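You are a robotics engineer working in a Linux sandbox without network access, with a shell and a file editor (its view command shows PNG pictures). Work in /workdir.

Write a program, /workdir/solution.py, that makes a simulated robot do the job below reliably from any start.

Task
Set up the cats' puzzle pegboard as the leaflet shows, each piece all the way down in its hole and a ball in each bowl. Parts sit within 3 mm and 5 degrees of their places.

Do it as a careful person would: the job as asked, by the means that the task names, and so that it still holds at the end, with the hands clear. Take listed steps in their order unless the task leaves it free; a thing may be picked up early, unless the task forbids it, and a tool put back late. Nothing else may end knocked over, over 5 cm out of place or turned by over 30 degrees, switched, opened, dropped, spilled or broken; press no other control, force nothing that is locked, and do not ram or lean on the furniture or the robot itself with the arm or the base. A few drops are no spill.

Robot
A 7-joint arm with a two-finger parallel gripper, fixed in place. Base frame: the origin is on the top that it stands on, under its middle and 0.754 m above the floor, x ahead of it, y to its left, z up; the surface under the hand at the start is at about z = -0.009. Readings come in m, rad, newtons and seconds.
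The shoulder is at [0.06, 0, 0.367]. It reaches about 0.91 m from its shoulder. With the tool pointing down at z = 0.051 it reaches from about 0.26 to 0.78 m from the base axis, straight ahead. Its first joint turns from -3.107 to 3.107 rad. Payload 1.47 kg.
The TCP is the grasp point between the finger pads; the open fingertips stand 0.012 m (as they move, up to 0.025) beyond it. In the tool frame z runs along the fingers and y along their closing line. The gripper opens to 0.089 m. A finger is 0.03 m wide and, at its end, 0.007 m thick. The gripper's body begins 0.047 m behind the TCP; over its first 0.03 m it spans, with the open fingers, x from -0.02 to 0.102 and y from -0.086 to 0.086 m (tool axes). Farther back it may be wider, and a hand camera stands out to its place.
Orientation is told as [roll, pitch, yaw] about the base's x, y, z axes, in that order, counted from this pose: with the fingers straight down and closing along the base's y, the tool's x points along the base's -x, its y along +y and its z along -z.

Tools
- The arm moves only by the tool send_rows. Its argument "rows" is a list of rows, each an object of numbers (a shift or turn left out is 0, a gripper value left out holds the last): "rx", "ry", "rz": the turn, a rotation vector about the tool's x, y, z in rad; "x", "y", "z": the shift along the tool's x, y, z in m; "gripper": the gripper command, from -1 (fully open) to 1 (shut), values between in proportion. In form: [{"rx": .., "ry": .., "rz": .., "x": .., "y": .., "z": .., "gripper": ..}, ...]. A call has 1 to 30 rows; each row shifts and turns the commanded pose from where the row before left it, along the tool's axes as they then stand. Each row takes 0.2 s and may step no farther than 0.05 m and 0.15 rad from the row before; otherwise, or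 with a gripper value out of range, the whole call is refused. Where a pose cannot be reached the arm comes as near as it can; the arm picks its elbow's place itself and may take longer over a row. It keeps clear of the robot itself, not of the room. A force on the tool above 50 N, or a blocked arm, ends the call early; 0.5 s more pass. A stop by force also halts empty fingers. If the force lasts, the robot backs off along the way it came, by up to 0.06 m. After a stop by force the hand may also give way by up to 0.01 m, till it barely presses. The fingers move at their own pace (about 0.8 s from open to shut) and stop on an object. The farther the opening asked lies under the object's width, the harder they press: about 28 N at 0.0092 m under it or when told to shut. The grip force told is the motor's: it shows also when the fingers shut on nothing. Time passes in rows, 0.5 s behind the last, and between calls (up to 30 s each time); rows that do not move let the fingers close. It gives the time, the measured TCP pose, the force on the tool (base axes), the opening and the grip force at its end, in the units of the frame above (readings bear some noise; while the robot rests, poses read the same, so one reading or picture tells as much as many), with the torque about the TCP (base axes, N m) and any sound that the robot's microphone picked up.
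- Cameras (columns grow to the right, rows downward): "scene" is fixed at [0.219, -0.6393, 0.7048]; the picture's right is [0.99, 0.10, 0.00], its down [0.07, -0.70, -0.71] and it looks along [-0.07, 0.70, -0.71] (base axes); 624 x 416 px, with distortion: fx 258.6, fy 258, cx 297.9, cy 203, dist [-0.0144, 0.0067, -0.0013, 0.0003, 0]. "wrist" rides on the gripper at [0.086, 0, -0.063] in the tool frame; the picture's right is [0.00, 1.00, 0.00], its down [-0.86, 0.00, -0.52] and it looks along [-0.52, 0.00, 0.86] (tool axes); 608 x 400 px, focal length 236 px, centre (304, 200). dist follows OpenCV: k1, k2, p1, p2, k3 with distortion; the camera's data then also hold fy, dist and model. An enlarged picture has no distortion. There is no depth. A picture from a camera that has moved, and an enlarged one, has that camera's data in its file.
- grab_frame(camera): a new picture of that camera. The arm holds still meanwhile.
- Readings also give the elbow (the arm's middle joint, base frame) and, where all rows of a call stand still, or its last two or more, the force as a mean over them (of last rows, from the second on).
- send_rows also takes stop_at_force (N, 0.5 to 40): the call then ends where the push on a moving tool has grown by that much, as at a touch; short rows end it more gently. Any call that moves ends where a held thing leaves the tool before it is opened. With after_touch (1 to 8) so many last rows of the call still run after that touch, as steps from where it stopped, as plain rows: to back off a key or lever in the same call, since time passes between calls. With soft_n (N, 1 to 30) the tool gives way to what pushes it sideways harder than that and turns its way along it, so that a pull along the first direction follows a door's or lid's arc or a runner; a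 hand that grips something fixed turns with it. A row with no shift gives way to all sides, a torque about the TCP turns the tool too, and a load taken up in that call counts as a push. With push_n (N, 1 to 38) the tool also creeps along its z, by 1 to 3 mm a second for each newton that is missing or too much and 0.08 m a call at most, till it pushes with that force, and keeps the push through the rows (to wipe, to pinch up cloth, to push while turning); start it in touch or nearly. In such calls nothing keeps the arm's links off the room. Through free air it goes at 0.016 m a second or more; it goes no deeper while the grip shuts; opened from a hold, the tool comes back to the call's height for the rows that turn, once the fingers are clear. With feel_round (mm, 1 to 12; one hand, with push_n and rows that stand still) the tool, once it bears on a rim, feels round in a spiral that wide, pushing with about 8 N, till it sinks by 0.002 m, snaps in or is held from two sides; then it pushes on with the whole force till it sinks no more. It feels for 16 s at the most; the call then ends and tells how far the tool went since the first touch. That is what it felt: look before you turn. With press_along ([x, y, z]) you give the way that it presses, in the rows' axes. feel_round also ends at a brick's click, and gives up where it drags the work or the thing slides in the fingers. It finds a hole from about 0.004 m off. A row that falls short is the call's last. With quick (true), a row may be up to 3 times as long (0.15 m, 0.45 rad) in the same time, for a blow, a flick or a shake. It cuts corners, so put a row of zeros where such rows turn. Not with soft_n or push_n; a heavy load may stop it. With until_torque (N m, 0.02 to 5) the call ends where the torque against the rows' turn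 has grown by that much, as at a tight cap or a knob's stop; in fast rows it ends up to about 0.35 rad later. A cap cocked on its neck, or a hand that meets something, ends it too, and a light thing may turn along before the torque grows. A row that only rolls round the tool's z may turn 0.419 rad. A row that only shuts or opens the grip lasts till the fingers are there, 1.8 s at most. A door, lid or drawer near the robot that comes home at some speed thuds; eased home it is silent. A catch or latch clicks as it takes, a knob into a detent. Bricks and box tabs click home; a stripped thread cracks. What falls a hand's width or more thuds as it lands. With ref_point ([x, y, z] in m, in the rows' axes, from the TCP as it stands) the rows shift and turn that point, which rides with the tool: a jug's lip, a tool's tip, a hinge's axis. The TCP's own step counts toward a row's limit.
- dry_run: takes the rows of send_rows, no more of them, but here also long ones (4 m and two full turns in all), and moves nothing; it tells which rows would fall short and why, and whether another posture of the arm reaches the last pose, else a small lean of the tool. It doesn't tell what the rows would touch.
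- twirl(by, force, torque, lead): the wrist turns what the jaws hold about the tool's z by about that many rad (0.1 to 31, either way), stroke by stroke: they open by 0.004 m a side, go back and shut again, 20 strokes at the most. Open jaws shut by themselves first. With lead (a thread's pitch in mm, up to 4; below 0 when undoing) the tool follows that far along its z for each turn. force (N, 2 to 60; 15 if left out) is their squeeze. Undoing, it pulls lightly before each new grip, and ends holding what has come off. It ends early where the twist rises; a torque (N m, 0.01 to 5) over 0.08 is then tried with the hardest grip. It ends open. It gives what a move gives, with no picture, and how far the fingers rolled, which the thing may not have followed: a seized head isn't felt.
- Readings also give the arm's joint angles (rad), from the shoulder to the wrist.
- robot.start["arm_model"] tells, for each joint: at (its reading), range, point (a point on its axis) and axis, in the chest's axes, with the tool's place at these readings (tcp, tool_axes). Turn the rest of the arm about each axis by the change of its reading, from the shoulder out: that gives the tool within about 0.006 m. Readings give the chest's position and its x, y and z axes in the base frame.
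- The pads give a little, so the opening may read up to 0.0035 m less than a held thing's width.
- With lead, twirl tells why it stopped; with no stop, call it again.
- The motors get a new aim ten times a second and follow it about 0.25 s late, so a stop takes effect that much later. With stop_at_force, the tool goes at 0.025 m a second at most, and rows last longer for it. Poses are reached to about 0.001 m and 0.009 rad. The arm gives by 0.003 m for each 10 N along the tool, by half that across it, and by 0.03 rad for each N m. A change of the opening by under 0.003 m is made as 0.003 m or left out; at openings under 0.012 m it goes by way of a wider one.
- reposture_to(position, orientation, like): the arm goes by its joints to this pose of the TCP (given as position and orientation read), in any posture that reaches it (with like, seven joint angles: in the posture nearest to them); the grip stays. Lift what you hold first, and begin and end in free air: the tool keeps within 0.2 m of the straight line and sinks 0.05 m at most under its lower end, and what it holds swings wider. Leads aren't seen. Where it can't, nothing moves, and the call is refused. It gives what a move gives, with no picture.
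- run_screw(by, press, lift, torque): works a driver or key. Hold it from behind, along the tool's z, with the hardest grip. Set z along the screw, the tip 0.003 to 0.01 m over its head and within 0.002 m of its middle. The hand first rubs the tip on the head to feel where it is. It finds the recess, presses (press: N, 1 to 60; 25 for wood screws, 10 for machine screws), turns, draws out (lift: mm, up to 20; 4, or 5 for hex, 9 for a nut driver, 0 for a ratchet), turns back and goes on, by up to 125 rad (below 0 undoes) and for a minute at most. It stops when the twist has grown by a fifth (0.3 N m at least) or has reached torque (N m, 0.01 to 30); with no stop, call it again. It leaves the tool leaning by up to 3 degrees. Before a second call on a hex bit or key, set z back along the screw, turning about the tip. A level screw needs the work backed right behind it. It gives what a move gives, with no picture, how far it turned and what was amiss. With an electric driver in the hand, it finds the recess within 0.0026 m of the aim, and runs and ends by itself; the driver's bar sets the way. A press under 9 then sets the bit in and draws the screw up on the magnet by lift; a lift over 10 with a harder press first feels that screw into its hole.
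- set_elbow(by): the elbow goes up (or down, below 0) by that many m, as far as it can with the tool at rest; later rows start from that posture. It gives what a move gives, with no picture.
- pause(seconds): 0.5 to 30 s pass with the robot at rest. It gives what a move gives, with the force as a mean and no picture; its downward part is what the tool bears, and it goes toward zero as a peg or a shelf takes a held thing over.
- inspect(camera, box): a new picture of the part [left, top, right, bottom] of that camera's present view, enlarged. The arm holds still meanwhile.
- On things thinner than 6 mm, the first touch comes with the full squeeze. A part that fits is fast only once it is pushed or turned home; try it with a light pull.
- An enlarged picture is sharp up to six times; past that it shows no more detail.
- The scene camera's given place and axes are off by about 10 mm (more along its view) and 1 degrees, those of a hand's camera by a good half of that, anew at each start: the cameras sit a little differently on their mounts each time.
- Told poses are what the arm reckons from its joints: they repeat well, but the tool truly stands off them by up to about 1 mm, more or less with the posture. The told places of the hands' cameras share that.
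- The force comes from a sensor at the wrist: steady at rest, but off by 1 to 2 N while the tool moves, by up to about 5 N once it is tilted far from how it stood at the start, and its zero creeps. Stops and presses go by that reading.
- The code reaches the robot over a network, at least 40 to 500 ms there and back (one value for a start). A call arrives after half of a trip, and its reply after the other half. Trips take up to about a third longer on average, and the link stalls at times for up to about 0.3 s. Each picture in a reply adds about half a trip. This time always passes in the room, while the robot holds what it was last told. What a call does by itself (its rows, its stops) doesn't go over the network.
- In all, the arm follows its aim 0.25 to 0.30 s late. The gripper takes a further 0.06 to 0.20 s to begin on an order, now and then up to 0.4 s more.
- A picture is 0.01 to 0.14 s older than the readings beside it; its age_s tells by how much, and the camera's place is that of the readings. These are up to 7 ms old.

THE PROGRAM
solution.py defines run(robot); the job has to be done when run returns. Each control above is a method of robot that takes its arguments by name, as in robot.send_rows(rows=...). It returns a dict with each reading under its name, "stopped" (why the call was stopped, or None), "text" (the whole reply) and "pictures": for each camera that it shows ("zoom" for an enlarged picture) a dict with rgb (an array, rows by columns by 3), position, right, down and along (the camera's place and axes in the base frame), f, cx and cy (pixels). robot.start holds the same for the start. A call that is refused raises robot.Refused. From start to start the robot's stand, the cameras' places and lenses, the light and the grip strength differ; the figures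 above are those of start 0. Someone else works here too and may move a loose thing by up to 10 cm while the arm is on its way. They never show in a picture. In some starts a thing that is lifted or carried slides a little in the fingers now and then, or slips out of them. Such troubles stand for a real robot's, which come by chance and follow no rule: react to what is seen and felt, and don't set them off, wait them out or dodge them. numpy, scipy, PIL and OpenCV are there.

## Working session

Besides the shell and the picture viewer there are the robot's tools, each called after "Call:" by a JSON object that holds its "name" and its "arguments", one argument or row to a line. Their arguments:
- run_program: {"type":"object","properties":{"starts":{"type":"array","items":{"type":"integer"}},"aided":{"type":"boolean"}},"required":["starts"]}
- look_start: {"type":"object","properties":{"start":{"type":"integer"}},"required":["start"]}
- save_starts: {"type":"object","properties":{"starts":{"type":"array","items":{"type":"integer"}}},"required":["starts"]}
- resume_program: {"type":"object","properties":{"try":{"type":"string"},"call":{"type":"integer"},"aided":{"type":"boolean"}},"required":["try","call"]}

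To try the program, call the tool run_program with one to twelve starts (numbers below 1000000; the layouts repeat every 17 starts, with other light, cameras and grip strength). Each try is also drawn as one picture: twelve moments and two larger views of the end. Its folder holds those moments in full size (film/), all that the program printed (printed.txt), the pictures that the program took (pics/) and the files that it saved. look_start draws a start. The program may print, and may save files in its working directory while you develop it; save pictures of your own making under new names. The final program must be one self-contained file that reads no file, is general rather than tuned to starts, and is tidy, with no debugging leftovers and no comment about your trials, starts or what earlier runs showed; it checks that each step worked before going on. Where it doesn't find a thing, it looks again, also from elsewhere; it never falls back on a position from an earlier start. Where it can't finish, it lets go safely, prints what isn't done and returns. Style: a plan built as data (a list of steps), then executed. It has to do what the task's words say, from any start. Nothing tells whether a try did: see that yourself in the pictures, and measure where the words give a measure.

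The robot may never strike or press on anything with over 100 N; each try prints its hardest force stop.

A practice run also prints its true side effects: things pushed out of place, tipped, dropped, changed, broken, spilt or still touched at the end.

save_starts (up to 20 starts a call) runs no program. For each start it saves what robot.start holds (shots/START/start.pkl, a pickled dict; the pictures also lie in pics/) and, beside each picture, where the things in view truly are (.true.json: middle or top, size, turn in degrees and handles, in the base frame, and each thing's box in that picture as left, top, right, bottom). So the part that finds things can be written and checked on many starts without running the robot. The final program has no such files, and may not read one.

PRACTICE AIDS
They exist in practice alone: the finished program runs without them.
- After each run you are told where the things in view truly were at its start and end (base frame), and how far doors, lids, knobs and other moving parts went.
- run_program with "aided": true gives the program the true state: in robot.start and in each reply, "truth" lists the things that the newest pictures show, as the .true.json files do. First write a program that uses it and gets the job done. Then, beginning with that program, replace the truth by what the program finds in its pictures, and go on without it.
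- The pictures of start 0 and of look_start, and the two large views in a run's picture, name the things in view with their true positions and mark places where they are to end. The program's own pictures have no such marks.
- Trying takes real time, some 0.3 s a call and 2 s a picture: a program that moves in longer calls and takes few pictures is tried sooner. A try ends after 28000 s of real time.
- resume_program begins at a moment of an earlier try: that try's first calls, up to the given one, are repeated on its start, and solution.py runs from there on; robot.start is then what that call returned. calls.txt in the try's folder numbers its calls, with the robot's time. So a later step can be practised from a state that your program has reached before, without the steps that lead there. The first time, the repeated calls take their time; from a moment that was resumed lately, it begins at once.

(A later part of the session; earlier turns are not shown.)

View /workdir/tmp/m.png

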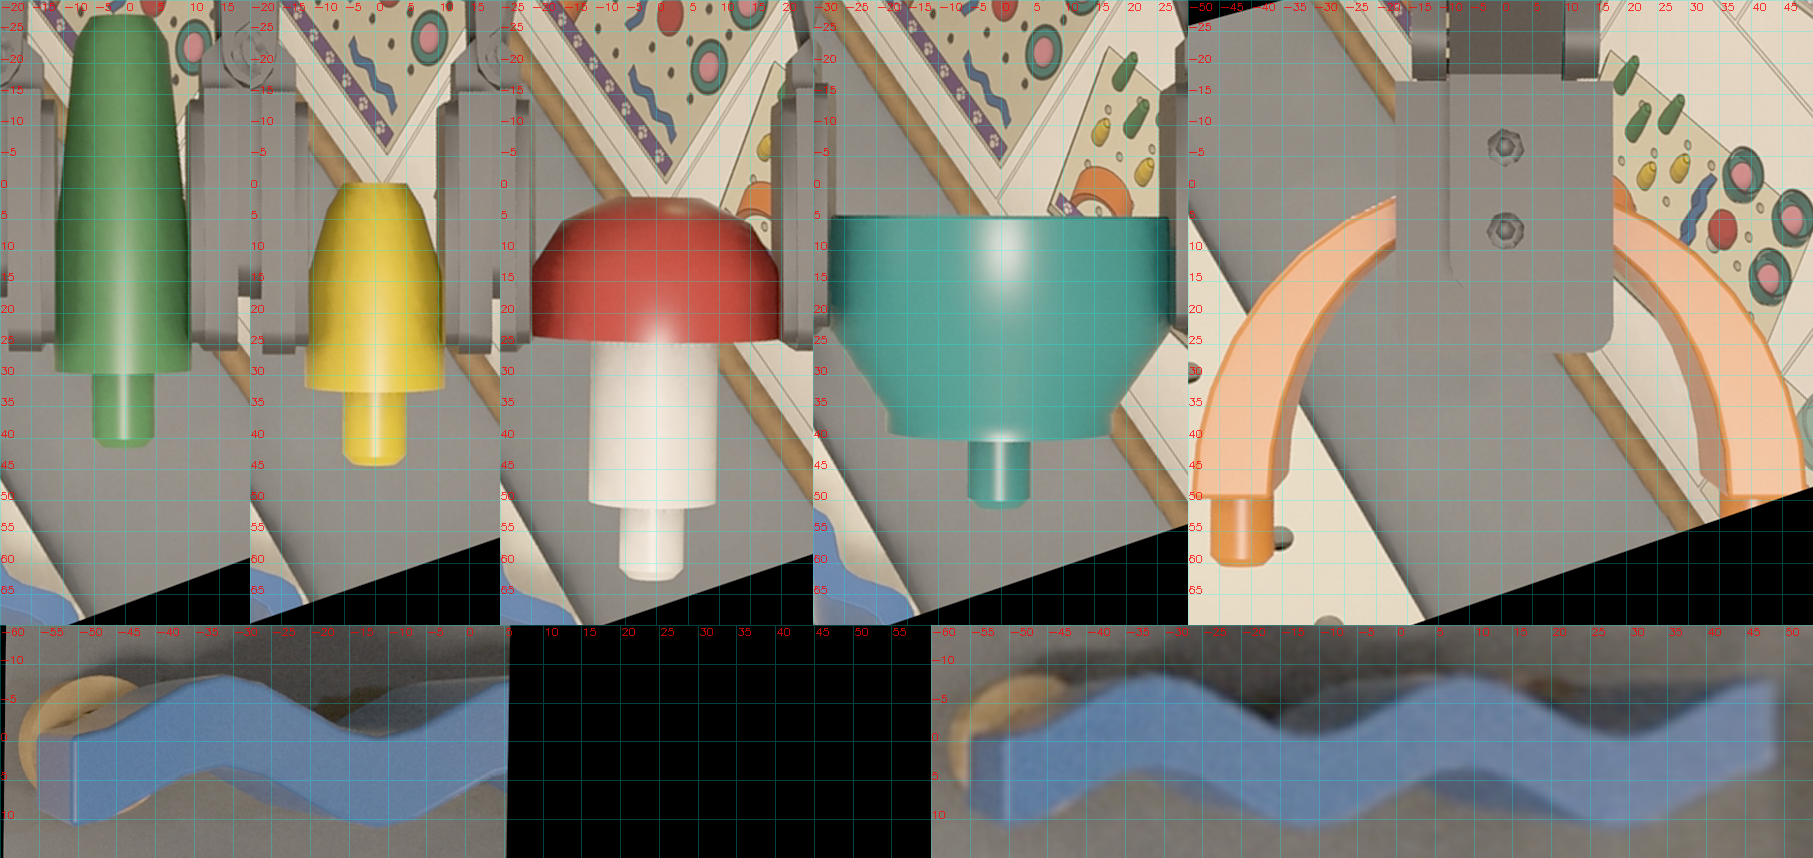

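```bash
cd /workdir; mkdir -p src; cat > src/10_models.py <<'E'
"""Sets up the cats' puzzle pegboard as its leaflet shows.

The hand camera is calibrated on the board's holes and then reads the leaflet's plan view.
That gives a list of steps, each a set of places to fill. Every piece is found by its colour
and outline, measured again in the fingers, eased into its hole by touch and checked by sight.
Poses are 4 x 4 matrices in the base frame; lengths are in metres.
"""
import itertools
from dataclasses import dataclass, field
from functools import lru_cache

import cv2
import numpy as np
from scipy.ndimage import map_coordinates
from scipy.optimize import least_squares
from scipy.spatial import ConvexHull
from scipy.spatial.transform import Rotation

# ---------------------------------------------------------------- geometry

MM = 0.001
X, Y, Z = np.eye(3)
norm = np.linalg.norm


def turn(vector):
    return cv2.Rodrigues(np.array(vector, float))[0]


def turn_vector(rotation):
    return Rotation.from_matrix(rotation).as_rotvec()


def turn_between(a, b):
    """The smallest turn, as a vector, that takes the unit vector a to the unit vector b."""
    axis = np.cross(a, b)
    if norm(axis) < 1e-9:
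        return np.zeros(3) if a @ b > 0 else np.pi * unit(np.cross(a, a + X + 2 * Y))
    return unit(axis) * np.arctan2(norm(axis), a @ b)


def unit(vector):
    return vector / max(norm(vector), 1e-12)


def wrap(angle):
    return (angle + np.pi) % (2 * np.pi) - np.pi


def frame(position=(0, 0, 0), rotation=np.eye(3)):
    pose = np.eye(4)
    pose[:3, :3], pose[:3, 3] = rotation, position
    return pose


def inverse(pose):
    return frame(-pose[:3, :3].T @ pose[:3, 3], pose[:3, :3].T)


def apply(pose, points):
    return np.asarray(points) @ pose[:3, :3].T + pose[:3, 3]


def shifted(pose, shift):
    return frame(pose[:3, 3] + shift, pose[:3, :3])


def nudged(pose, change):
    """The pose shifted and turned along its own axes by six numbers."""
    return pose @ frame(change[:3], turn(change[3:6]))


def apart(a, b):
    """Distance and angle between two poses."""
    return norm(a[:3, 3] - b[:3, 3]), norm(turn_vector(a[:3, :3].T @ b[:3, :3]))


def box(xs, ys, zs):
    return np.array(list(itertools.product(xs, ys, zs)), float)


def box_distance(points, low, high):
    beyond = np.maximum(np.asarray(low) - points, points - np.asarray(high))
    return norm(np.maximum(beyond, 0), axis=-1) + np.minimum(beyond.max(axis=-1), 0)


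def lathe(profile, x=0.0, sides=32):
    """Corners of a round convex part, from (radius, height) pairs in millimetres."""
    angles = np.arange(sides) * 2 * np.pi / sides
    return MM * np.array([(x + r * np.cos(a), r * np.sin(a), z) for r, z in profile for a in angles])


def surface_points(corners, spacing):
    """Points spread over the surface of a convex part."""
    points = [corners]
    for a, b, c in corners[ConvexHull(corners).simplices]:
        n = int(max(norm(b - a), norm(c - a), norm(c - b)) / spacing) + 1
        i, j = np.nonzero(np.add.outer(np.arange(n + 1), np.arange(n + 1)) <= n)
        points.append(a + np.outer(i / n, b - a) + np.outer(j / n, c - a))
    points = np.vstack(points)
    points = points[np.argsort(-norm(points - corners.mean(axis=0), axis=1))]
    return points[np.unique(np.round(points / spacing), axis=0, return_index=True)[1]]


# ---------------------------------------------------------------- the kit

PITCH = 0.04
COLUMNS, ROWS = 8, 5
# The board's frame lies on its top, amid the holes, with y pointing away from the paw stripe.
HOLES = PITCH * box(np.arange(COLUMNS) - 3.5, np.arange(ROWS) - 2, [0])
BOARD_LOW, BOARD_HIGH = np.array([-0.17, -0.124, -0.016]), np.array([0.17, 0.11, 0.0])
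STRIPE_Y = -0.111
PEG_LENGTH = 0.012
BALL_RADIUS = 0.015
PEG = [(4, 0), (5, 1.5), (5, 12)]


class Kind:
    """A sort of piece, made of convex parts. Its frame has z up and lies level with the peg's foot."""

    def __init__(self, name, count, parts, pegs=(0.0,), waist=None, unpainted=()):
        self.name, self.count, self.pegs, self.waist = name, count, pegs, waist
        self.painted = list(parts)
        self.parts = self.painted + list(unpainted)
        self.corners = np.vstack(self.parts)
        self.low, self.high = self.corners.min(axis=0), self.corners.max(axis=0)
        self.middle = (self.low + self.high) / 2
        self.size = norm(self.corners - self.middle, axis=1).max()
        self.planes = [np.unique(ConvexHull(part).equations.round(5), axis=0) for part in self.parts]
        points = np.vstack([surface_points(part, 0.005) for part in self.parts])
        self.points = points[np.unique(np.round(points / 0.004), axis=0, return_index=True)[1]]

    def distance(self, points):
        """Least distance from points in the piece's frame to the piece; exact only close by."""
        rough = box_distance(points, self.low, self.high)
        near = points[rough < 0.012]
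        if not len(near):
            return rough.min(initial=1.0)
        return min((near @ planes[:, :3].T + planes[:, 3]).max(axis=1).min() for planes in self.planes)


def chained(sections):
    """Convex parts between successive cross-sections (in millimetres), standing on two pegs."""
    return [MM * np.vstack(pair) for pair in zip(sections, sections[1:])] + [lathe(PEG, x, 16) for x in (-40, 40)]


def rib_wave(x):
    return 0.004 * np.sin(2 * np.pi * x / PITCH)


TUNNEL = Kind("arched tunnel", 1, chained([
    [(a * np.cos(t), y, 12 + b * np.sin(t)) for a, b in ((46, 48), (34, 43)) for y in (-20, 20)]
    for t in np.linspace(0, np.pi, 17)]), pegs=(-PITCH, PITCH))
RIB = Kind("wavy rib", 2, chained([
    box([x], rib_wave(x * MM) / MM + np.array([-6, 6]), (12, 40))
    for x in range(-50, 51, 5)]), pegs=(-PITCH, PITCH))
# A waist is the straight band that the fingers take: its width, lowest and highest level.
TALL_CONE = Kind("tall cone", 3, [lathe([(11, 12), (11, 36), (7.3, 64), (5, 68)]), lathe(PEG)],
                 waist=(0.022, 0.012, 0.036))
SHORT_CONE = Kind("short cone", 3, [lathe([(11, 12), (11, 30), (7.5, 40), (5, 44)]), lathe(PEG)],
                  waist=(0.022, 0.012, 0.030))
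TOADSTOOL = Kind("toadstool peg", 1, [lathe([(20, 38), (20, 49), (15, 56), (6, 60)])],
                 waist=(0.040, 0.038, 0.049), unpainted=[lathe([(10, 12), (10, 38)]), lathe(PEG)])
BOWL = Kind("paw bowl", 3, [lathe([(18, 15.5), (27, 29.5), (27, 46)]), lathe([(18, 12), (18, 15.5)]), lathe(PEG)],
            waist=(0.054, 0.030, 0.046))
BALL = Kind("rattle ball", 3, [lathe([(15 * np.sin(t), 15 * np.cos(t)) for t in np.linspace(0.1, np.pi - 0.1, 15)])],
            pegs=())
KINDS = (TUNNEL, RIB, TALL_CONE, SHORT_CONE, TOADSTOOL, BOWL, BALL)
COLLAR = Kind("collar", 0, [lathe([(11, 0), (11, 12)], sides=16)])


@dataclass(eq=False)
class Piece:
    kind: Kind
    pose: np.ndarray
    match: float = 1.0
    failures: int = 0

    @property
    def middle(self):
        return apply(self.pose, self.kind.middle)


# ---------------------------------------------------------------- the robot's build

SHOULDER = np.array([0.06, 0.0, 0.367])
UPPER_ARM, FOREARM, WRIST_TO_TCP = np.array([0.0525, 0.293]), np.array([-0.0775, 0.3425]), (0.076, 0.2468)
PLATE_LOW, PLATE_HIGH = (-0.16, -0.13, 0.07), (0.14, 0.13, 0.102)
POINTING_DOWN = np.diag([-1.0, 1.0, -1.0])
CAMERA_OUTWARD = np.diag([1.0, -1.0, -1.0])
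CAMERA_MOUNT = frame((0.087, 0.0, -0.063), turn(-0.543 * Y) @ turn(np.pi / 2 * Z))
FULL_OPENING = 0.0888
PAD_HALF_WIDTH = 0.015


def fingertip(gap):
    """How far the fingertips stand beyond the TCP at this opening."""
    return np.sqrt(0.055 ** 2 - (gap / 2 - 0.009) ** 2) - 0.030


def finger_parts(gap):
    """Convex parts of both fingers in the tool frame; the two pads come first."""
    h, t = gap / 2, fingertip(gap)
    swing = np.arcsin((h - 0.009) / 0.055) + 0.466
    knuckle = (0.035 + 0.058 * np.sin(swing), -0.091 + 0.058 * np.cos(swing))
    outlines = [
        (0.0155, [(h, t), (h + 0.007, t), (h + 0.007, t - 0.042), (h, t - 0.042)]),
        (0.010, [(h + 0.007, t - 0.008), (h + 0.013, t - 0.008), (h + 0.013, t - 0.042), (h + 0.007, t - 0.042)]),
        (0.015, [(h + 0.004, t - 0.042), (h + 0.017, t - 0.039), (h + 0.034, t - 0.057), (0.035, -0.06), (0.016, -0.06)]),
        (0.008, [(h + 0.026, t - 0.054), knuckle, (0.05, -0.1), (0.035, -0.06)])]
    return [np.array([(x, side * y, z) for x in (-half, half) for y, z in outline])
            for half, outline in outlines for side in (-1, 1)]


@lru_cache(maxsize=None)
def housing_points():
    body = np.vstack([box((-x, x), (-y, y), [z]) for x, y, z in
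                      ((0.02, 0.048, -0.047), (0.027, 0.053, -0.06), (0.038, 0.052, -0.15))])
    camera = apply(CAMERA_MOUNT, box((-0.018, 0.018), (-0.017, 0.017), (-0.028, 0.004)))
    bracket = np.vstack([box([x], (-0.007, 0.007), (z - 0.008, z + 0.008)) for x, z in ((0.03, -0.125), (0.09, -0.08))])
    parts = [body, bracket, box((-0.056, -0.03), (-0.016, 0.016), (-0.125, -0.078)),
             lathe([(42, -150), (46, -280)], sides=16)]
    return np.vstack([surface_points(part, 0.012) for part in parts] + [surface_points(camera, 0.007)])


@lru_cache(maxsize=None)
def hand_points(gap_mm, pads=True):
    """Surface points of the whole hand in the tool frame."""
    fingers = finger_parts(gap_mm * MM)[0 if pads else 2:]
    return np.vstack([surface_points(part, 0.006) for part in fingers] + [housing_points()])


def posture(tool):
    """The arm's easiest way to hold this tool pose as (strain, wrist centre, last joint), or None."""
    last = np.linspace(-2.9, 2.9, 117)
    cos, sin = np.cos(last)[:, None], np.sin(last)[:, None]
    x, y, z, tcp = tool[:3].T
    bend_axis = -sin * x - cos * y
    wrist = tcp + WRIST_TO_TCP[0] * (sin * y - cos * x) - WRIST_TO_TCP[1] * z
    span = norm(wrist - SHOULDER, axis=1)
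    ahead = (wrist - SHOULDER) / span[:, None]
    a, b = norm(UPPER_ARM), norm(FOREARM)
    droop = np.arccos(np.clip((span ** 2 + b * b - a * a) / (2 * span * b), -1, 1)) - np.arctan2(*FOREARM)
    along = np.sum(ahead * bend_axis, axis=1)
    across = bend_axis - along[:, None] * ahead
    length = np.maximum(norm(across, axis=1), 1e-9)
    across /= length[:, None]
    share = -along / np.tan(droop) / length
    below = share[:, None] * across + np.sqrt(np.maximum(1 - share ** 2, 0))[:, None] * np.cross(across, ahead)
    level = np.cross(Z, ahead)
    swivel = np.arccos(np.clip(np.sum(np.cross(ahead, below) * level, axis=1) / norm(level, axis=1), -1, 1))
    forearm = np.cos(droop)[:, None] * ahead + np.sin(droop)[:, None] * below
    bend = np.arctan2(np.sum(np.cross(forearm, z) * bend_axis, axis=1), forearm @ z)
    possible = ((span > 0.142) & (span < a + b - 0.001) & (abs(share) < 1) & (swivel < 0.9)
                & (bend > -1.45) & (bend < 2.6) & (norm((wrist - SHOULDER)[:, :2], axis=1) > 0.11))
    if not possible.any():
        return None
    strain = (0.5 * swivel ** 2 + 15 * np.maximum(span - 0.625, 0) + 15 * np.maximum(0.17 - span, 0)
              + 0.5 * np.maximum(abs(last) - 2.0, 0) + 0.02 * abs(last))
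    best = np.argmin(np.where(possible, strain, np.inf))
    return strain[best], wrist[best], last[best]


E
cat > src/20_arm.py <<'E'
# ---------------------------------------------------------------- moving the arm

class Setback(Exception):
    """Something did not go as planned; the message says what."""


def grip_command(gap):
    return float(np.clip(1 - 2 * gap / FULL_OPENING, -1, 1))


class Arm:
    """Moves the tool through poses and keeps track of the pose that is commanded."""

    def __init__(self, robot):
        self.robot = robot
        self.reading = robot.start
        self.goal = self.pose

    @property
    def pose(self):
        rotation = Rotation.from_euler("xyz", self.reading["orientation"]).as_matrix()
        return frame(self.reading["position"], rotation @ POINTING_DOWN)

    @property
    def gap(self):
        return min(max(self.reading["finger_gap"], 0.0), FULL_OPENING)

    @property
    def force(self):
        return np.array(self.reading.get("mean force", self.reading["wrist_force"]))

    def rows(self, poses, step, swing):
        """Rows that lead straight from pose to pose, each with the pose at its end."""
        rows, here = [], self.goal
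        for pose in poses:
            shift, twist = pose[:3, 3] - here[:3, 3], turn_vector(here[:3, :3].T @ pose[:3, :3])
            count = int(max(norm(shift) / step, norm(twist) / swing)) + 1
            for _ in range(count):
                change = np.r_[here[:3, :3].T @ shift, twist] / count
                here = nudged(here, change)
                rows.append((dict(zip(("x", "y", "z", "rx", "ry", "rz"), change.tolist())), here))
        return rows

    def can_follow(self, poses, gap=None):
        rows = [row for row, _ in self.rows(poses, 1.0, 1.0)]
        if len(rows) > 30:
            return self.can_follow(poses[::-2][::-1], gap)
        if gap is not None:
            rows[0]["gripper"] = grip_command(gap)
        try:
            text = self.robot.dry_run(rows=rows)["text"]
            if "fall short" in text: dbg("dry", len(rows), text)  #DBG
            return "fall short" not in text
        except self.robot.Refused as e:
            dbg("dry refused", e)  #DBG
            return False

    def follow(self, poses, step=0.04, swing=0.14, **options):
        """Goes through the poses; tells whether the last one was reached without a stop."""
        rows = self.rows(poses, step, swing)
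        for first in range(0, len(rows), 30):
            batch = rows[first:first + 30]
            self.reading = self.robot.send_rows(rows=[row for row, _ in batch], **options)
            self.goal = batch[-1][1]
            distance, angle = apart(self.goal, self.pose)
            if self.reading["stopped"] or distance > 0.005 or angle > 0.04:
                self.goal = self.pose
                return False
        return True

    def settle(self, pose, tolerance=0.0005, tries=3):
        """Trims the command until the measured pose is the wanted one."""
        for _ in range(tries):
            distance, angle = apart(pose, self.pose)
            if distance < tolerance and angle < 0.012:
                break
            rotation = self.goal[:3, :3]
            if angle >= 0.012:
                rotation = pose[:3, :3] @ self.pose[:3, :3].T @ rotation
            self.follow([frame(self.goal[:3, 3] + 0.8 * (pose[:3, 3] - self.pose[:3, 3]), rotation)], step=0.005)

    def grip(self, gap):
        self.reading = self.robot.send_rows(rows=[{"gripper": grip_command(gap)}, {"x": 0.0}, {"x": 0.0}])

    def unwind(self, pose):
        """Goes by the joints to a pose in free air, with the elbow up and the wrist untwisted."""
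        bearing = np.arctan2(pose[1, 3], pose[0, 3] - SHOULDER[0])
        like = [float(bearing), -0.4, 0.0, 2.5, 0.0, 1.0, float(posture(pose)[2])]
        orientation = Rotation.from_matrix(pose[:3, :3] @ POINTING_DOWN).as_euler("xyz")
        try:
            self.reading = self.robot.reposture_to(position=pose[:3, 3].tolist(), orientation=orientation.tolist(), like=like)
        except self.robot.Refused as e:
            dbg("unwind refused", e)  #DBG
            return False
        arrived = apart(pose, self.pose)[0] < 0.005
        self.goal = pose if arrived else self.pose
        return arrived


E
cat > src/30_board.py <<'E'
# ---------------------------------------------------------------- pictures

class View:
    """A picture with its camera. The correction is the camera's true place relative to the told one."""

    def __init__(self, picture, correction=np.zeros(6), tool=None, gap=None, white=None):
        self.rgb = np.ascontiguousarray(picture["rgb"])
        self.f = picture["f"]
        self.centre = np.array([picture["cx"], picture["cy"]]) - 0.5
        if np.any(picture.get("dist", 0)):
            lens = np.array([[self.f, 0, self.centre[0]], [0, picture["fy"], self.centre[1]], [0, 0, 1]])
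            self.rgb = cv2.undistort(self.rgb, lens, np.array(picture["dist"], float), None, self.matrix)
        axes = np.column_stack([picture[name] for name in ("right", "down", "along")])
        self.told = frame(picture["position"], Rotation.from_matrix(axes).as_matrix())
        self.pose = nudged(self.told, correction)
        self.shape = self.rgb.shape[:2]
        self.tool, self.gap, self.white = tool, gap, white

    @property
    def matrix(self):
        return np.array([[self.f, 0, self.centre[0]], [0, self.f, self.centre[1]], [0, 0, 1]])

    def project(self, points, pose=None):
        pose = self.pose if pose is None else pose
        seen = (points - pose[:3, 3]) @ pose[:3, :3]
        return seen[..., :2] / np.maximum(seen[..., 2:], 0.005) * self.f + self.centre

    def on_level(self, pixels, z):
        """Where the rays through these pixels come down to a height."""
        pixels = np.reshape(pixels, (-1, 2))
        rays = np.c_[(pixels - self.centre) / self.f, np.ones(len(pixels))] @ self.pose[:3, :3].T
        return self.pose[:3, 3] + rays * (z - self.pose[2, 3]) / np.minimum(rays[:, 2:], -1e-3)

    def contains(self, pixels, border=0):
        return np.all((pixels >= border) & (pixels <= np.array(self.shape[::-1]) - 1 - border), axis=-1)

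    def colours_at(self, points):
        return sample(self.rgb.astype(np.float32), self.project(points))

    def mask(self, parts, pose=np.eye(4), grow=0):
        """The pixels that convex parts at this pose cover."""
        mask = np.zeros(self.shape, np.uint8)
        for part in parts:
            points = apply(pose, part)
            if ((points - self.pose[:3, 3]) @ self.pose[:3, 2]).max() > 0.01:
                hull = cv2.convexHull(np.clip(self.project(points), -8000, 8000).astype(np.float32))
                cv2.fillConvexPoly(mask, np.round(hull * 4).astype(np.int32), 1, shift=2)
        return grown(mask, grow)


def sample(image, pixels):
    flat = np.clip(pixels, -9, 9999).reshape(-1, 2).T[::-1]
    layers = [map_coordinates(layer, flat, order=1, mode="nearest", output=np.float32)
              for layer in np.atleast_3d(image).transpose(2, 0, 1)]
    return np.stack(layers, axis=-1).reshape(pixels.shape[:-1] + image.shape[2:])


def disc(radius):
    return cv2.getStructuringElement(cv2.MORPH_ELLIPSE, (2 * int(radius) + 1,) * 2)


def grown(mask, radius):
    return cv2.dilate(mask.astype(np.uint8), disc(radius)) > 0


def dark_spots(rgb, radius):
    """Middles of dark spots on a bright ground, up to about this radius in pixels."""
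    grey = cv2.GaussianBlur(rgb[..., 1].astype(np.float32), (0, 0), 0.6)
    ground = cv2.morphologyEx(grey, cv2.MORPH_CLOSE, disc(radius))
    dark = (grey < 0.72 * ground) & (ground > 0.45 * np.percentile(grey, 98))
    _, _, stats, middles = cv2.connectedComponentsWithStats(dark.astype(np.uint8))
    width, height, area = stats[1:, 2:].T
    return middles[1:][(area >= 3) & (np.maximum(width, height) < 3 * radius) & (area > 0.4 * width * height)]


# ---------------------------------------------------------------- the board

def find_board(view, level):
    """Looks for the grid of holes at about this height; gives the board's pose and the holes seen."""
    spots = view.on_level(dark_spots(view.rgb, 2 + 0.009 * view.f / (view.pose[2, 3] - level)), level)[:, :2]
    spots = spots[norm(spots, axis=1) < 1.1]
    best, most = None, 0
    for spot in spots:
        offsets = spots - spot
        neighbours = offsets[abs(norm(offsets, axis=1) - PITCH) < 0.15 * PITCH]
        heading = np.exp(4j * np.arctan2(neighbours[:, 1], neighbours[:, 0])).sum()
        if abs(heading) < 2.7:
            continue
        cells = offsets @ turn(np.angle(heading) / 4 * Z)[:2, :2] / norm(neighbours, axis=1).mean()
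        for extent in (2.5, 4.5, 7.5, 7.5):
            on_grid = (norm(cells - np.round(cells), axis=1) < 0.17) & (abs(cells).max(axis=1) < extent)
            terms = np.c_[offsets, np.ones(len(spots))]
            cells = terms @ np.linalg.lstsq(terms[on_grid], np.round(cells[on_grid]), rcond=None)[0]
        if on_grid.sum() <= most:
            continue
        for grid in (np.round(cells[on_grid]), np.round(cells[on_grid]) @ [[0, 1], [-1, 0]]):
            for corner in itertools.product(range(1 - COLUMNS, 1), range(1 - ROWS, 1)):
                inside = np.all((grid >= corner) & (grid < np.add(corner, (COLUMNS, ROWS))), axis=1)
                count = len(np.unique(grid[inside] @ (ROWS, 1)))
                if count > most:
                    most, best = count, ((grid[inside] - corner - (3.5, 2)) * PITCH, spots[on_grid][inside])
    if most < 14:
        return None, 0
    model, seen = (points @ (1, 1j) for points in best)
    yaw = np.angle(np.sum((seen - seen.mean()) * np.conj(model - model.mean())))
    middle = seen.mean() - model.mean() * np.exp(1j * yaw)

    def purple(pose):
        band = box(np.linspace(-0.16, 0.16, 40), STRIPE_Y + np.linspace(-0.05, 0.01, 13), [0])
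        _, green, blue = view.colours_at(apply(pose, band)).T / board_colour(view, pose)[:, None]
        return np.sum((blue > 1.35 * green) & (blue > 0.25))

    return max((frame((middle.real, middle.imag, level), turn(a * Z)) for a in (yaw, yaw + np.pi)), key=purple), most


def board_colour(view, board):
    points = apply(board, HOLES + (PITCH / 2, PITCH / 2, 0))
    return np.maximum(np.median(view.colours_at(points[view.contains(view.project(points))]), axis=0), 1)


def measure_holes(view, board, tolerance):
    """Finds the rims of open holes near where they should be; gives their numbers and middles in pixels."""
    light = cv2.GaussianBlur((view.rgb.astype(np.float32) / 255).mean(axis=2) ** 1.5, (0, 0), 0.6)
    radius = min(60, 2 + 0.008 * view.f / (view.pose[2, 3] - board[2, 3]))
    spots = view.on_level(dark_spots(view.rgb, radius), board[2, 3])
    angles, radii = np.arange(32) * np.pi / 16, np.arange(0.0025, 0.008, 0.0001)
    spokes = np.c_[np.cos(angles), np.sin(angles), np.zeros(32)]
    numbers, pixels = [], []
    for number, hole in enumerate(apply(board, HOLES) if len(spots) else []):
        middle = spots[np.argmin(norm(spots - hole, axis=1))].copy()
        if norm(middle - hole) > tolerance:
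            continue
        for _ in range(3):
            rays = view.project(middle + spokes[:, None] * radii[:, None])
            rise = np.maximum(np.diff(sample(light, rays), axis=1), 0)
            weight = np.maximum(rise - 0.5 * rise.max(axis=1, keepdims=True), 0) + 1e-9
            rim = weight @ (radii[1:] + radii[:-1]) / 2 / weight.sum(axis=1)
            circle = np.linalg.lstsq(spokes + Z, rim, rcond=None)[0]
            middle[:2] += circle[:2]
        if view.contains(rays).all() and np.std((spokes + Z) @ circle - rim) < 0.0003 and 0.004 < circle[2] < 0.006:
            numbers.append(number)
            pixels.append(view.project(middle))
    return np.array(numbers, int), np.reshape(pixels, (-1, 2))


def calibrate(views, board, correction):
    """Fits the hand camera's place and the board's pose to the holes in several views."""
    def board_at(x):
        return frame(x[6:9], turn(x[9] * Z))

    def errors(x):
        misses = [view.project(apply(board_at(x), HOLES[numbers]), nudged(view.told, x)) - pixels
                  for view, (numbers, pixels) in zip(views, holes)]
        return np.r_[np.vstack(misses).ravel(), x[:3] / 0.01, x[3:6] / 0.02]

    x = np.r_[correction, board[:3, 3], np.arctan2(board[1, 0], board[0, 0])]
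    for tolerance in (0.019, 0.004):
        for view in views:
            view.pose = nudged(view.told, x)
        holes = [measure_holes(view, board_at(x), tolerance) for view in views]
        x = least_squares(errors, x, x_scale=0.01, loss="soft_l1", f_scale=0.5).x
    dbg("calibrate", x.round(4), [len(n) for n, _ in holes], np.std(errors(x)).round(3))  #DBG
    return board_at(x), x[:6]


E
cat > src/50_plan.py <<'E'
# ---------------------------------------------------------------- room to move

@dataclass
class World:
    """What is known of the table: the board, the leaflet's stand, the pieces and their collars."""
    board: np.ndarray
    leaflet: np.ndarray = None
    pieces: list = field(default_factory=list)
    collars: list = field(default_factory=list)

    @property
    def mat(self):
        return self.board[2, 3] + BOARD_LOW[2]

    def height_over_ground(self, points):
        return min(points[:, 2].min() - self.mat,
                   box_distance(apply(inverse(self.board), points), BOARD_LOW, BOARD_HIGH).min())

    def clearance(self, points, ignore=()):
        """Least distance from the points to the pieces, the leaflet and the robot's stand."""
        least = min(box_distance(points, PLATE_LOW, PLATE_HIGH).min(),
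                    norm(points[:, :2] - SHOULDER[:2], axis=1).min() - 0.066)
        if self.leaflet is not None:
            least = min(least, box_distance(apply(inverse(self.leaflet), points), LEAFLET_LOW, LEAFLET_HIGH).min())
        low, high = points.min(axis=0), points.max(axis=0)
        for piece in self.pieces + self.collars:
            middle, reach = piece.middle, piece.kind.size + 0.02
            if piece not in ignore and np.all((middle > low - reach) & (middle < high + reach)):
                near = points[np.sum((points - middle) ** 2, axis=1) < reach ** 2]
                if len(near):
                    least = min(least, piece.kind.distance(apply(inverse(piece.pose), near)))
        return least

    def is_free(self, tool, points, margin, ignore=()):
        """Whether the arm reaches this pose and keeps the points (tool frame) and its wrist clear."""
        held = posture(tool)
        if held is None:
            return False
        points = np.vstack([apply(tool, points), held[1] + WRIST_HOUSING])
        return self.height_over_ground(points) > min(margin, 0.004) and self.clearance(points, ignore) > margin


WRIST_HOUSING = lathe([(65 * np.sin(t), 65 * np.cos(t)) for t in np.linspace(0.2, np.pi - 0.2, 8)], sides=14)


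def polar(tool):
    """A tool pose as bearing, radius and height about the first joint, then lean (two numbers) and spin."""
    x, y = tool[:2, 3] - SHOULDER[:2]
    bearing = np.arctan2(y, x)
    rotation = turn(-bearing * Z) @ tool[:3, :3]
    lean = turn_between(-Z, rotation[:, 2])
    upright = turn(-lean) @ rotation
    spin = np.arctan2(upright[1, 0], upright[0, 0])
    held = posture(tool)
    if held is not None:
        spin = wrap(spin + held[2]) - held[2]
    return np.array([bearing, np.hypot(x, y), tool[2, 3], lean[0], lean[1], spin])


def from_polar(bearing, radius, height, lean_x=0.0, lean_y=0.0, spin=0.0):
    position = (SHOULDER[0] + radius * np.cos(bearing), radius * np.sin(bearing), height)
    return frame(position, turn(bearing * Z) @ turn((lean_x, lean_y, 0)) @ turn(spin * Z) @ CAMERA_OUTWARD)


def route(world, start, end, points, ignore=()):
    """A free way up, across and down again for the hand and its load, as low as is safe; or None."""
    a, b = polar(start), polar(end)
    count = int(max(1.15 * apart(start, end)[0] / 0.035, (abs(b[0] + b[5] - a[0] - a[5]) + norm((b - a)[3:5])) / 0.13)) + 1
    for lift in (0, 0.015, 0.03, 0.045, 0.06, 0.08, 0.11, 0.15, 0.22):
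        floor = min(a[2], b[2]) + lift
        rises = [max(floor - pose[2, 3], 0) for pose in (start, end)]
        if not all(world.is_free(shifted(pose, height * Z), points, 0.0005, ignore)
                   for pose, rise in zip((start, end), rises) for height in np.arange(rise, 0, -0.02)):
            return None
        for arc in (0.5, 1.0, 0.0, 1.6):
            way = []
            for share in np.linspace(0, 1, count + 1):
                pose = from_polar(*(a + share * (b - a)))
                straight = start[:3, 3] + share * (end[:3, 3] - start[:3, 3])
                pose[:3, 3] = straight + arc * (pose[:3, 3] - straight) + np.interp(share, (0, 1), rises) * Z
                from_ends = min(norm((pose - start)[:3, 3]), norm((pose - end)[:3, 3]))
                if 0 < share < 1 and not world.is_free(pose, points, min(0.014, 0.002 + 0.15 * from_ends), ignore):
                    break
                way.append(pose)
            else:
                return way[0 if rises[0] else 1:] + ([end] if rises[1] else [])
    return None


def viewpoints(world, target, distance, direction=-Z, spin=0.0):
    """Free tool poses from which the hand camera sees a point, nearest to the wanted line of sight first."""
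    bearing = np.arctan2(target[1], target[0] - SHOULDER[0])
    options = []
    slants = [np.zeros(3)] + [s * turn((bearing + k * np.pi / 4) * Z) @ Y for s in (0.25, 0.5, 0.8) for k in range(8)]
    for slant, twist, off_axis, scale in itertools.product(slants, (0, -0.5, 0.5, -1.1, 1.1), (0.1, 0.35), (1, 1.3)):
        sight = turn(slant) @ direction
        in_tool = CAMERA_MOUNT[:3, :3] @ turn(off_axis * X) @ Z
        rotation = turn((bearing + spin + twist) * Z) @ CAMERA_OUTWARD
        rotation = turn(turn_between(-Z, sight)) @ turn(turn_between(rotation @ in_tool, -Z)) @ rotation
        pose = frame(target - scale * distance * sight - rotation @ CAMERA_MOUNT[:3, 3], rotation)
        options.append((2 * norm(slant) + 0.4 * abs(twist) + off_axis + 1.5 * scale, pose))
    for _, pose in sorted(options, key=lambda option: option[0]):
        held = posture(pose)
        if held and held[0] < 0.4 and pose[2, 3] > world.mat + 0.08 and world.is_free(pose, hand_points(89), 0.018):
            yield pose


E
cat > dev/tail.py <<'E'


# ---- development recorder
import pickle as _pk, time as _tm, traceback as _tb
np.set_printoptions(suppress=True, linewidth=200)
_KNOWN={'time_s','position','orientation','wrist_force','wrist_torque','finger_gap','finger_force','joint angles','elbow',"joints allow a turn about the tool's z of",'chest position','chest axes','mean force'}
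_LOG=[]; _REC=[]
def dbg(*a):
    _LOG.append(f"[{len(_REC)}] "+" ".join(str(x) for x in a))
_print=print
def print(*a):
    dbg("PRINT",*a)
class _Rec:
    def __init__(s,r): s._r=r; s.start=r.start; s.Refused=r.Refused; s.truth=r.start.get('truth')
    def __getattr__(s,n):
        def f(**k):
            try: r=getattr(s._r,n)(**k)
            except s.Refused as e:
                _REC.append((n,k,'refused '+str(e))); raise
            _REC.append((n,k,r))
            if r.get('pictures'): s.truth=r.get('truth')
            if n in('send_rows','pause','reposture_to','set_elbow'):
                ex=[l[:110] for l in r['text'].split('\n') if l.split(':')[0] not in _KNOWN and 'changed by as much' not in l]
                if ex: dbg('>>',r['time_s'],ex)
            return r
        return f
_run=run
def run(robot):
    global _ROBOT
    t=_tm.time(); c=_tm.process_time(); _ROBOT=_Rec(robot)
    try: _run(_ROBOT)
    except Exception: dbg('CRASH',_tb.format_exc()); _print('CRASH')
    dbg('real',round(_tm.time()-t),'cpu',round(_tm.process_time()-c))
    open('log.txt','w').write('\n'.join(_LOG)+'\n')
    def slim(r):
        if isinstance(r,dict) and r.get('pictures'):
            r=dict(r); r['pictures']={k:{a:(int(b.astype(np.int64).sum()) if a=='rgb' else b) for a,b in v.items()} for k,v in r['pictures'].items()}
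        return r
    _pk.dump((slim(robot.start),[(n,k,slim(r)) for n,k,r in _REC]),open('rec.pkl','wb'))
    _print('\n'.join([l[:160] for l in _LOG if 'PRINT' in l][-4:]))
E
cat > dev/e5.py <<'E'
LEAFLET_LOW,LEAFLET_HIGH=(-.24,-.03,-.3),(.24,.33,.012)
def run(robot):
    arm=Arm(robot)
    board,n=find_board(View(robot.start['pictures']['scene']),0.018); dbg('scene',n,board[:3,3])
    world=World(board); corr=np.zeros(6)
    def shot(box=None):
        r=robot.grab_frame(camera='wrist') if box is None else robot.inspect(camera='wrist',box=box)
        return View(list(r['pictures'].values())[0],corr,arm.pose,arm.gap)
    def look(target,d,direction=-Z,spin=0):
        for pose in itertools.islice(viewpoints(world,target,d,direction,spin),12):
            way=route(world,arm.goal,pose,hand_points(89))
            if way is None: dbg('no route'); continue
            if arm.can_follow(way):
                ok=arm.follow(way); dbg('look',ok,polar(pose).round(2),posture(pose)[2].round(2),arm.reading['joint angles']); return shot()
        dbg('no view')
    arm.follow([shifted(arm.goal,(0.40-arm.goal[2,3])*Z)])
    b=np.arctan2(board[1,3],board[0,3]-.06)
    dbg(arm.unwind(from_polar(b,0.33,0.38)),arm.reading['joint angles'])
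    world.leaflet=board@frame((0,.21,-.016),turn(0.96*X))
    v=look(board[:3,3],0.33); board,n=find_board(v,0.018); dbg('wrist',n,board[:3,3]); views=[v]
    for d,spin,sl in [(0.26,-0.8,0.3),(0.24,-1.9,0.45),(0.2,-1.5,0.0),(0.2,0,0.45),(0.2,1.5,0),(0.24,1.9,0.45)]:
        direction=turn((b+spin)*Z)@turn(sl*Y)@-Z
        views.append(look(board[:3,3],d,direction,spin)); board,corr=calibrate(views,board,corr); world.board=board
    world.leaflet=board@frame((0,.21,-.016),turn(0.96*X))
    v=look(apply(board,(0,.27,.07)),0.3,board[:3,:3]@unit(np.array([0,.55,-.8])))
    u=v.project(apply(board,(0.125,.245,.035))); shot([int(u[0]-75),int(u[1]-50),int(u[0]+75),int(u[1]+50)])
    for x in (-.29,.29):
        look(apply(board,(x,0,0)),0.28); look(apply(board,(x,-.03,0)),0.22,spin=1.2)
    robot.grab_frame(camera='scene')
E
cat src/10_models.py src/20_arm.py src/30_board.py src/50_plan.py dev/e5.py dev/tail.py > solution.py
python3 - <<'E'
import time,pickle,json,numpy as np
t=time.time()
from solution import *
from builtins import print
print(time.time()-t,len(hand_points(30)),[len(k.points) for k in KINDS])
for s in range(17):
    d=pickle.load(open(f'shots/{s}/start.pkl','rb')); T=json.load(open(f'shots/{s}/pics/000_scene.true.json'))['things']
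    P=np.array([x['centre'] for x in T[:2]]); ex=unit(P[1]-P[0]); o=P.mean(0)-0.1*np.cross(Z,ex)
    t=time.time(); b,n=find_board(View(d['pictures']['scene']),0.018)
    print(s,n,(b[:2,3]-o[:2]).round(3),(b[:3,0]@ex).round(3),round(time.time()-t,2),end=' | ')
print(posture(from_polar(0.3,0.4,0.1,0,0,1.0)))
E
```

```text
0.5306527614593506 1961 [602, 511, 189, 112, 312, 389, 96]
0 32 [-0.008  0.017] 1.0 0.04 | 1 40 [0.004 0.001] 1.0 0.05 | 2 23 [-0.019  0.044] 1.0 0.02 | 3 40 [0.004 0.014] 1.0 0.05 | 4 40 [ 0.019 -0.006] 1.0 0.05 | 5 40 [0.008 0.007] 1.0 0.06 | 6 40 [-0.004 -0.005] 1.0 0.06 | 7 40 [ 0.01  -0.028] 1.0 0.07 | 8 40 [ 0.004 -0.014] 1.0 0.07 | 9 40 [-0.001 -0.012] 1.0 0.07 | 10 39 [ 0.006 -0.026] 1.0 0.06 | 11 40 [ 0.004 -0.012] 1.0 0.05 | 12 40 [-0.009  0.002] 1.0 0.06 | 13 39 [-0.016  0.017] 1.0 0.06 | 14 40 [-0.009  0.015] 1.0 0.06 | 15 40 [0.   0.01] 1.0 0.06 | 16 40 [-0.015 -0.001] 1.0 0.04 | (np.float64(0.01927798135208048), array([0.37213396, 0.08861229, 0.3468    ]), np.float64(-0.9000000000000001))
```

Call:
{"name": "run_program", "arguments": {
  "starts": [0,2,4,7,16],
  "aided": true
}}

```text
start 0: the program ran to its end; ended at 69 s after 41 calls; force stops 0; side effects: none; picture: runs/008_start0/film.png
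truly, at the start (base frame, m): wavy rib middle [0.549, 0.052, 0.019], turned -132.0 degrees; wavy rib middle [0.176, -0.367, 0.019], turned -132.0 degrees; short cone middle [0.067, -0.189, 0.021], turned -132.0 degrees; short cone middle [0.027, -0.234, 0.021], turned -132.0 degrees; short cone middle [-0.013, -0.278, 0.021], turned -132.0 degrees; paw bowl middle [0.462, 0.059, 0.022], turned -132.0 degrees; paw bowl middle [0.479, 0.146, 0.022], turned -132.0 degrees; paw bowl middle [0.563, 0.173, 0.022], turned -132.0 degrees; arched tunnel middle [0.127, -0.323, 0.029], turned -132.0 degrees; tall cone middle [0.114, -0.231, 0.033], turned -132.0 degrees; tall cone middle [0.074, -0.275, 0.033], turned -132.0 degrees; tall cone middle [0.034, -0.32, 0.033], turned -132.0 degrees; toadstool peg middle [0.404, 0.107, 0.029], turned -132.0 degrees; rattle ball middle [0.379, 0.169, 0.016], turned -132.0 degrees; rattle ball middle [0.42, 0.216, 0.016], turned -132.0 degrees; rattle ball middle [0.461, 0.262, 0.016], turned -132.0 degrees
truly, at the end (base frame, m): wavy rib middle [0.549, 0.052, 0.019], turned -132.0 degrees; wavy rib middle [0.176, -0.367, 0.019], turned -132.0 degrees; short cone middle [0.067, -0.189, 0.021], turned -132.0 degrees; short cone middle [0.027, -0.234, 0.021], turned -132.0 degrees; short cone middle [-0.013, -0.278, 0.021], turned -132.0 degrees; paw bowl middle [0.462, 0.059, 0.022], turned -132.0 degrees; paw bowl middle [0.479, 0.146, 0.022], turned -132.0 degrees; paw bowl middle [0.563, 0.173, 0.022], turned -132.0 degrees; arched tunnel middle [0.127, -0.323, 0.029], turned -132.0 degrees; tall cone middle [0.114, -0.231, 0.033], turned -132.0 degrees; tall cone middle [0.074, -0.275, 0.033], turned -132.0 degrees;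 tall cone middle [0.034, -0.32, 0.033], turned -132.0 degrees; toadstool peg middle [0.404, 0.107, 0.029], turned -132.0 degrees; rattle ball middle [0.379, 0.169, 0.016], turned -132.0 degrees; rattle ball middle [0.42, 0.216, 0.016], turned -132.0 degrees; rattle ball middle [0.461, 0.262, 0.016], turned -132.0 degrees

start 2: the program ran to its end; ended at 67 s after 42 calls; force stops 0; side effects: none; picture: runs/008_start2/film.png
truly, at the start (base frame, m): wavy rib middle [0.407, 0.359, 0.025], turned -94.0 degrees; wavy rib middle [0.368, -0.199, 0.025], turned -94.0 degrees; short cone middle [0.172, -0.126, 0.027], turned -94.0 degrees; short cone middle [0.168, -0.186, 0.027], turned -94.0 degrees; short cone middle [0.164, -0.245, 0.027], turned -94.0 degrees; paw bowl middle [0.333, 0.312, 0.028], turned -94.0 degrees; paw bowl middle [0.293, 0.391, 0.028], turned -94.0 degrees; paw bowl middle [0.344, 0.464, 0.028], turned -94.0 degrees; arched tunnel middle [0.303, -0.195, 0.035], turned -94.0 degrees; tall cone middle [0.235, -0.13, 0.039], turned -94.0 degrees; tall cone middle [0.231, -0.19, 0.039], turned -94.0 degrees; tall cone middle [0.227, -0.25, 0.039], turned -94.0 degrees; toadstool peg middle [0.258, 0.314, 0.035], turned -94.0 degrees; rattle ball middle [0.2, 0.348, 0.021], turned -94.0 degrees; rattle ball middle [0.205, 0.41, 0.021], turned -94.0 degrees; rattle ball middle [0.209, 0.472, 0.021], turned -94.0 degrees
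truly, at the end (base frame, m): wavy rib middle [0.407, 0.359, 0.025], turned -94.0 degrees; wavy rib middle [0.368, -0.199, 0.025], turned -94.0 degrees; short cone middle [0.172, -0.126, 0.027], turned -94.0 degrees; short cone middle [0.168, -0.186, 0.027], turned -94.0 degrees; short cone middle [0.164, -0.245, 0.027], turned -94.0 degrees; paw bowl middle [0.333, 0.312, 0.028], turned -94.0 degrees; paw bowl middle [0.293, 0.391, 0.028], turned -94.0 degrees; paw bowl middle [0.344, 0.464, 0.028], turned -94.0 degrees; arched tunnel middle [0.303, -0.195, 0.035], turned -94.0 degrees; tall cone middle [0.235, -0.13, 0.039], turned -94.0 degrees; tall cone middle [0.231, -0.19, 0.039], turned -94.0 degrees; tall cone middle [0.227, -0.25, 0.039], turned -94.0 degrees; toadstool peg middle [0.258, 0.314, 0.035], turned -94.0 degrees; rattle ball middle [0.2, 0.348, 0.021], turned -94.0 degrees; rattle ball middle [0.205, 0.41, 0.021], turned -94.0 degrees; rattle ball middle [0.209, 0.472, 0.021], turned -94.0 degrees

start 4: the program ran to its end; ended at 56 s after 40 calls; force stops 0; side effects: none; picture: runs/008_start4/film.png
truly, at the start (base frame, m): wavy rib middle [0.742, -0.389, 0.021], turned 175.0 degrees; wavy rib middle [0.184, -0.34, 0.021], turned 175.0 degrees; short cone middle [0.262, -0.146, 0.023], turned 175.0 degrees; short cone middle [0.202, -0.14, 0.023], turned 175.0 degrees; short cone middle [0.142, -0.135, 0.023], turned 175.0 degrees; paw bowl middle [0.696, -0.314, 0.024], turned 175.0 degrees; paw bowl middle [0.776, -0.276, 0.024], turned 175.0 degrees; paw bowl middle [0.848, -0.328, 0.024], turned 175.0 degrees; arched tunnel middle [0.19, -0.275, 0.031], turned 175.0 degrees; tall cone middle [0.256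, -0.208, 0.035], turned 175.0 degrees; tall cone middle [0.196, -0.203, 0.035], turned 175.0 degrees; tall cone middle [0.136, -0.198, 0.035], turned 175.0 degrees; toadstool peg middle [0.7, -0.239, 0.031], turned 175.0 degrees; rattle ball middle [0.735, -0.182, 0.017], turned 175.0 degrees; rattle ball middle [0.797, -0.188, 0.017], turned 175.0 degrees; rattle ball middle [0.859, -0.193, 0.017], turned 175.0 degrees
truly, at the end (base frame, m): wavy rib middle [0.742, -0.389, 0.021], turned 175.0 degrees; wavy rib middle [0.184, -0.34, 0.021], turned 175.0 degrees; short cone middle [0.262, -0.146, 0.023], turned 175.0 degrees; short cone middle [0.202, -0.14, 0.023], turned 175.0 degrees; short cone middle [0.142, -0.135, 0.023], turned 175.0 degrees; paw bowl middle [0.696, -0.314, 0.024], turned 175.0 degrees; paw bowl middle [0.776, -0.276, 0.024], turned 175.0 degrees; paw bowl middle [0.848, -0.328, 0.024], turned 175.0 degrees; arched tunnel middle [0.19, -0.275, 0.031], turned 175.0 degrees; tall cone middle [0.256, -0.208, 0.035], turned 175.0 degrees; tall cone middle [0.196, -0.203, 0.035], turned 175.0 degrees; tall cone middle [0.136, -0.198, 0.035], turned 175.0 degrees; toadstool peg middle [0.7, -0.239, 0.031], turned 175.0 degrees; rattle ball middle [0.735, -0.182, 0.017], turned 175.0 degrees; rattle ball middle [0.797, -0.188, 0.017], turned 175.0 degrees; rattle ball middle [0.859, -0.193, 0.017], turned 175.0 degrees

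start 7: the program ran to its end; ended at 52 s after 41 calls; force stops 0; side effects: none; picture: runs/008_start7/film.png
truly, at the start (base frame, m): wavy rib middle [0.41, 0.097, 0.022], turned -104.0 degrees; wavy rib middle [0.272, -0.446, 0.022], turned -104.0 degrees; short cone middle [0.093, -0.339, 0.024], turned -104.0 degrees; short cone middle [0.078, -0.397, 0.024], turned -104.0 degrees; short cone middle [0.063, -0.455, 0.024], turned -104.0 degrees; paw bowl middle [0.329, 0.063, 0.025], turned -104.0 degrees; paw bowl middle [0.304, 0.148, 0.025], turned -104.0 degrees; paw bowl middle [0.367, 0.211, 0.025], turned -104.0 degrees; arched tunnel middle [0.209, -0.43, 0.032], turned -104.0 degrees; tall cone middle [0.154, -0.354, 0.036], turned -104.0 degrees; tall cone middle [0.139, -0.412, 0.036], turned -104.0 degrees; tall cone middle [0.124, -0.471, 0.036], turned -104.0 degrees; toadstool peg middle [0.256, 0.079, 0.032], turned -104.0 degrees; rattle ball middle [0.205, 0.123, 0.018], turned -104.0 degrees; rattle ball middle [0.22, 0.183, 0.018], turned -104.0 degrees; rattle ball middle [0.236, 0.243, 0.018], turned -104.0 degrees
truly, at the end (base frame, m): wavy rib middle [0.41, 0.097, 0.022], turned -104.0 degrees; wavy rib middle [0.272, -0.446, 0.022], turned -104.0 degrees; short cone middle [0.093, -0.339, 0.024], turned -104.0 degrees; short cone middle [0.078, -0.397, 0.024], turned -104.0 degrees; short cone middle [0.063, -0.455, 0.024], turned -104.0 degrees; paw bowl middle [0.329, 0.063, 0.025], turned -104.0 degrees; paw bowl middle [0.304, 0.148, 0.025], turned -104.0 degrees; paw bowl middle [0.367, 0.211, 0.025], turned -104.0 degrees; arched tunnel middle [0.209, -0.43, 0.032], turned -104.0 degrees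; tall cone middle [0.154, -0.354, 0.036], turned -104.0 degrees; tall cone middle [0.139, -0.412, 0.036], turned -104.0 degrees; tall cone middle [0.124, -0.471, 0.036], turned -104.0 degrees; toadstool peg middle [0.256, 0.079, 0.032], turned -104.0 degrees; rattle ball middle [0.205, 0.123, 0.018], turned -104.0 degrees; rattle ball middle [0.22, 0.183, 0.018], turned -104.0 degrees; rattle ball middle [0.236, 0.243, 0.018], turned -104.0 degrees

start 16: the program ran to its end; ended at 58 s after 41 calls; force stops 0; side effects: none; picture: runs/008_start16/film.png
truly, at the start (base frame, m): wavy rib middle [0.427, -0.687, 0.025], turned 149.0 degrees; wavy rib middle [-0.054, -0.4, 0.025], turned 149.0 degrees; short cone middle [0.099, -0.259, 0.027], turned 149.0 degrees; short cone middle [0.048, -0.228, 0.027], turned 149.0 degrees; short cone middle [-0.004, -0.197, 0.027], turned 149.0 degrees; paw bowl middle [0.418, -0.6, 0.028], turned 149.0 degrees; paw bowl middle [0.506, -0.6, 0.028], turned 149.0 degrees; paw bowl middle [0.548, -0.678, 0.028], turned 149.0 degrees; arched tunnel middle [-0.021, -0.344, 0.035], turned 149.0 degrees; tall cone middle [0.067, -0.313, 0.039], turned 149.0 degrees; tall cone middle [0.016, -0.282, 0.039], turned 149.0 degrees; tall cone middle [-0.036, -0.252, 0.039], turned 149.0 degrees; toadstool peg middle [0.454, -0.534, 0.035], turned 149.0 degrees; rattle ball middle [0.51, -0.498, 0.021], turned 149.0 degrees; rattle ball middle [0.563, -0.529, 0.021], turned 149.0 degrees; rattle ball middle [0.617, -0.561, 0.021], turned 149.0 degrees
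truly, at the end (base frame, m): wavy rib middle [0.427, -0.687, 0.025], turned 149.0 degrees; wavy rib middle [-0.054, -0.4, 0.025], turned 149.0 degrees; short cone middle [0.099, -0.259, 0.027], turned 149.0 degrees; short cone middle [0.048, -0.228, 0.027], turned 149.0 degrees; short cone middle [-0.004, -0.197, 0.027], turned 149.0 degrees; paw bowl middle [0.418, -0.6, 0.028], turned 149.0 degrees; paw bowl middle [0.506, -0.6, 0.028], turned 149.0 degrees; paw bowl middle [0.548, -0.678, 0.028], turned 149.0 degrees; arched tunnel middle [-0.021, -0.344, 0.035], turned 149.0 degrees; tall cone middle [0.067, -0.313, 0.039], turned 149.0 degrees; tall cone middle [0.016, -0.282, 0.039], turned 149.0 degrees; tall cone middle [-0.036, -0.252, 0.039], turned 149.0 degrees; toadstool peg middle [0.454, -0.534, 0.035], turned 149.0 degrees; rattle ball middle [0.51, -0.498, 0.021], turned 149.0 degrees; rattle ball middle [0.563, -0.529, 0.021], turned 149.0 degrees; rattle ball middle [0.617, -0.561, 0.021], turned 149.0 degrees
```

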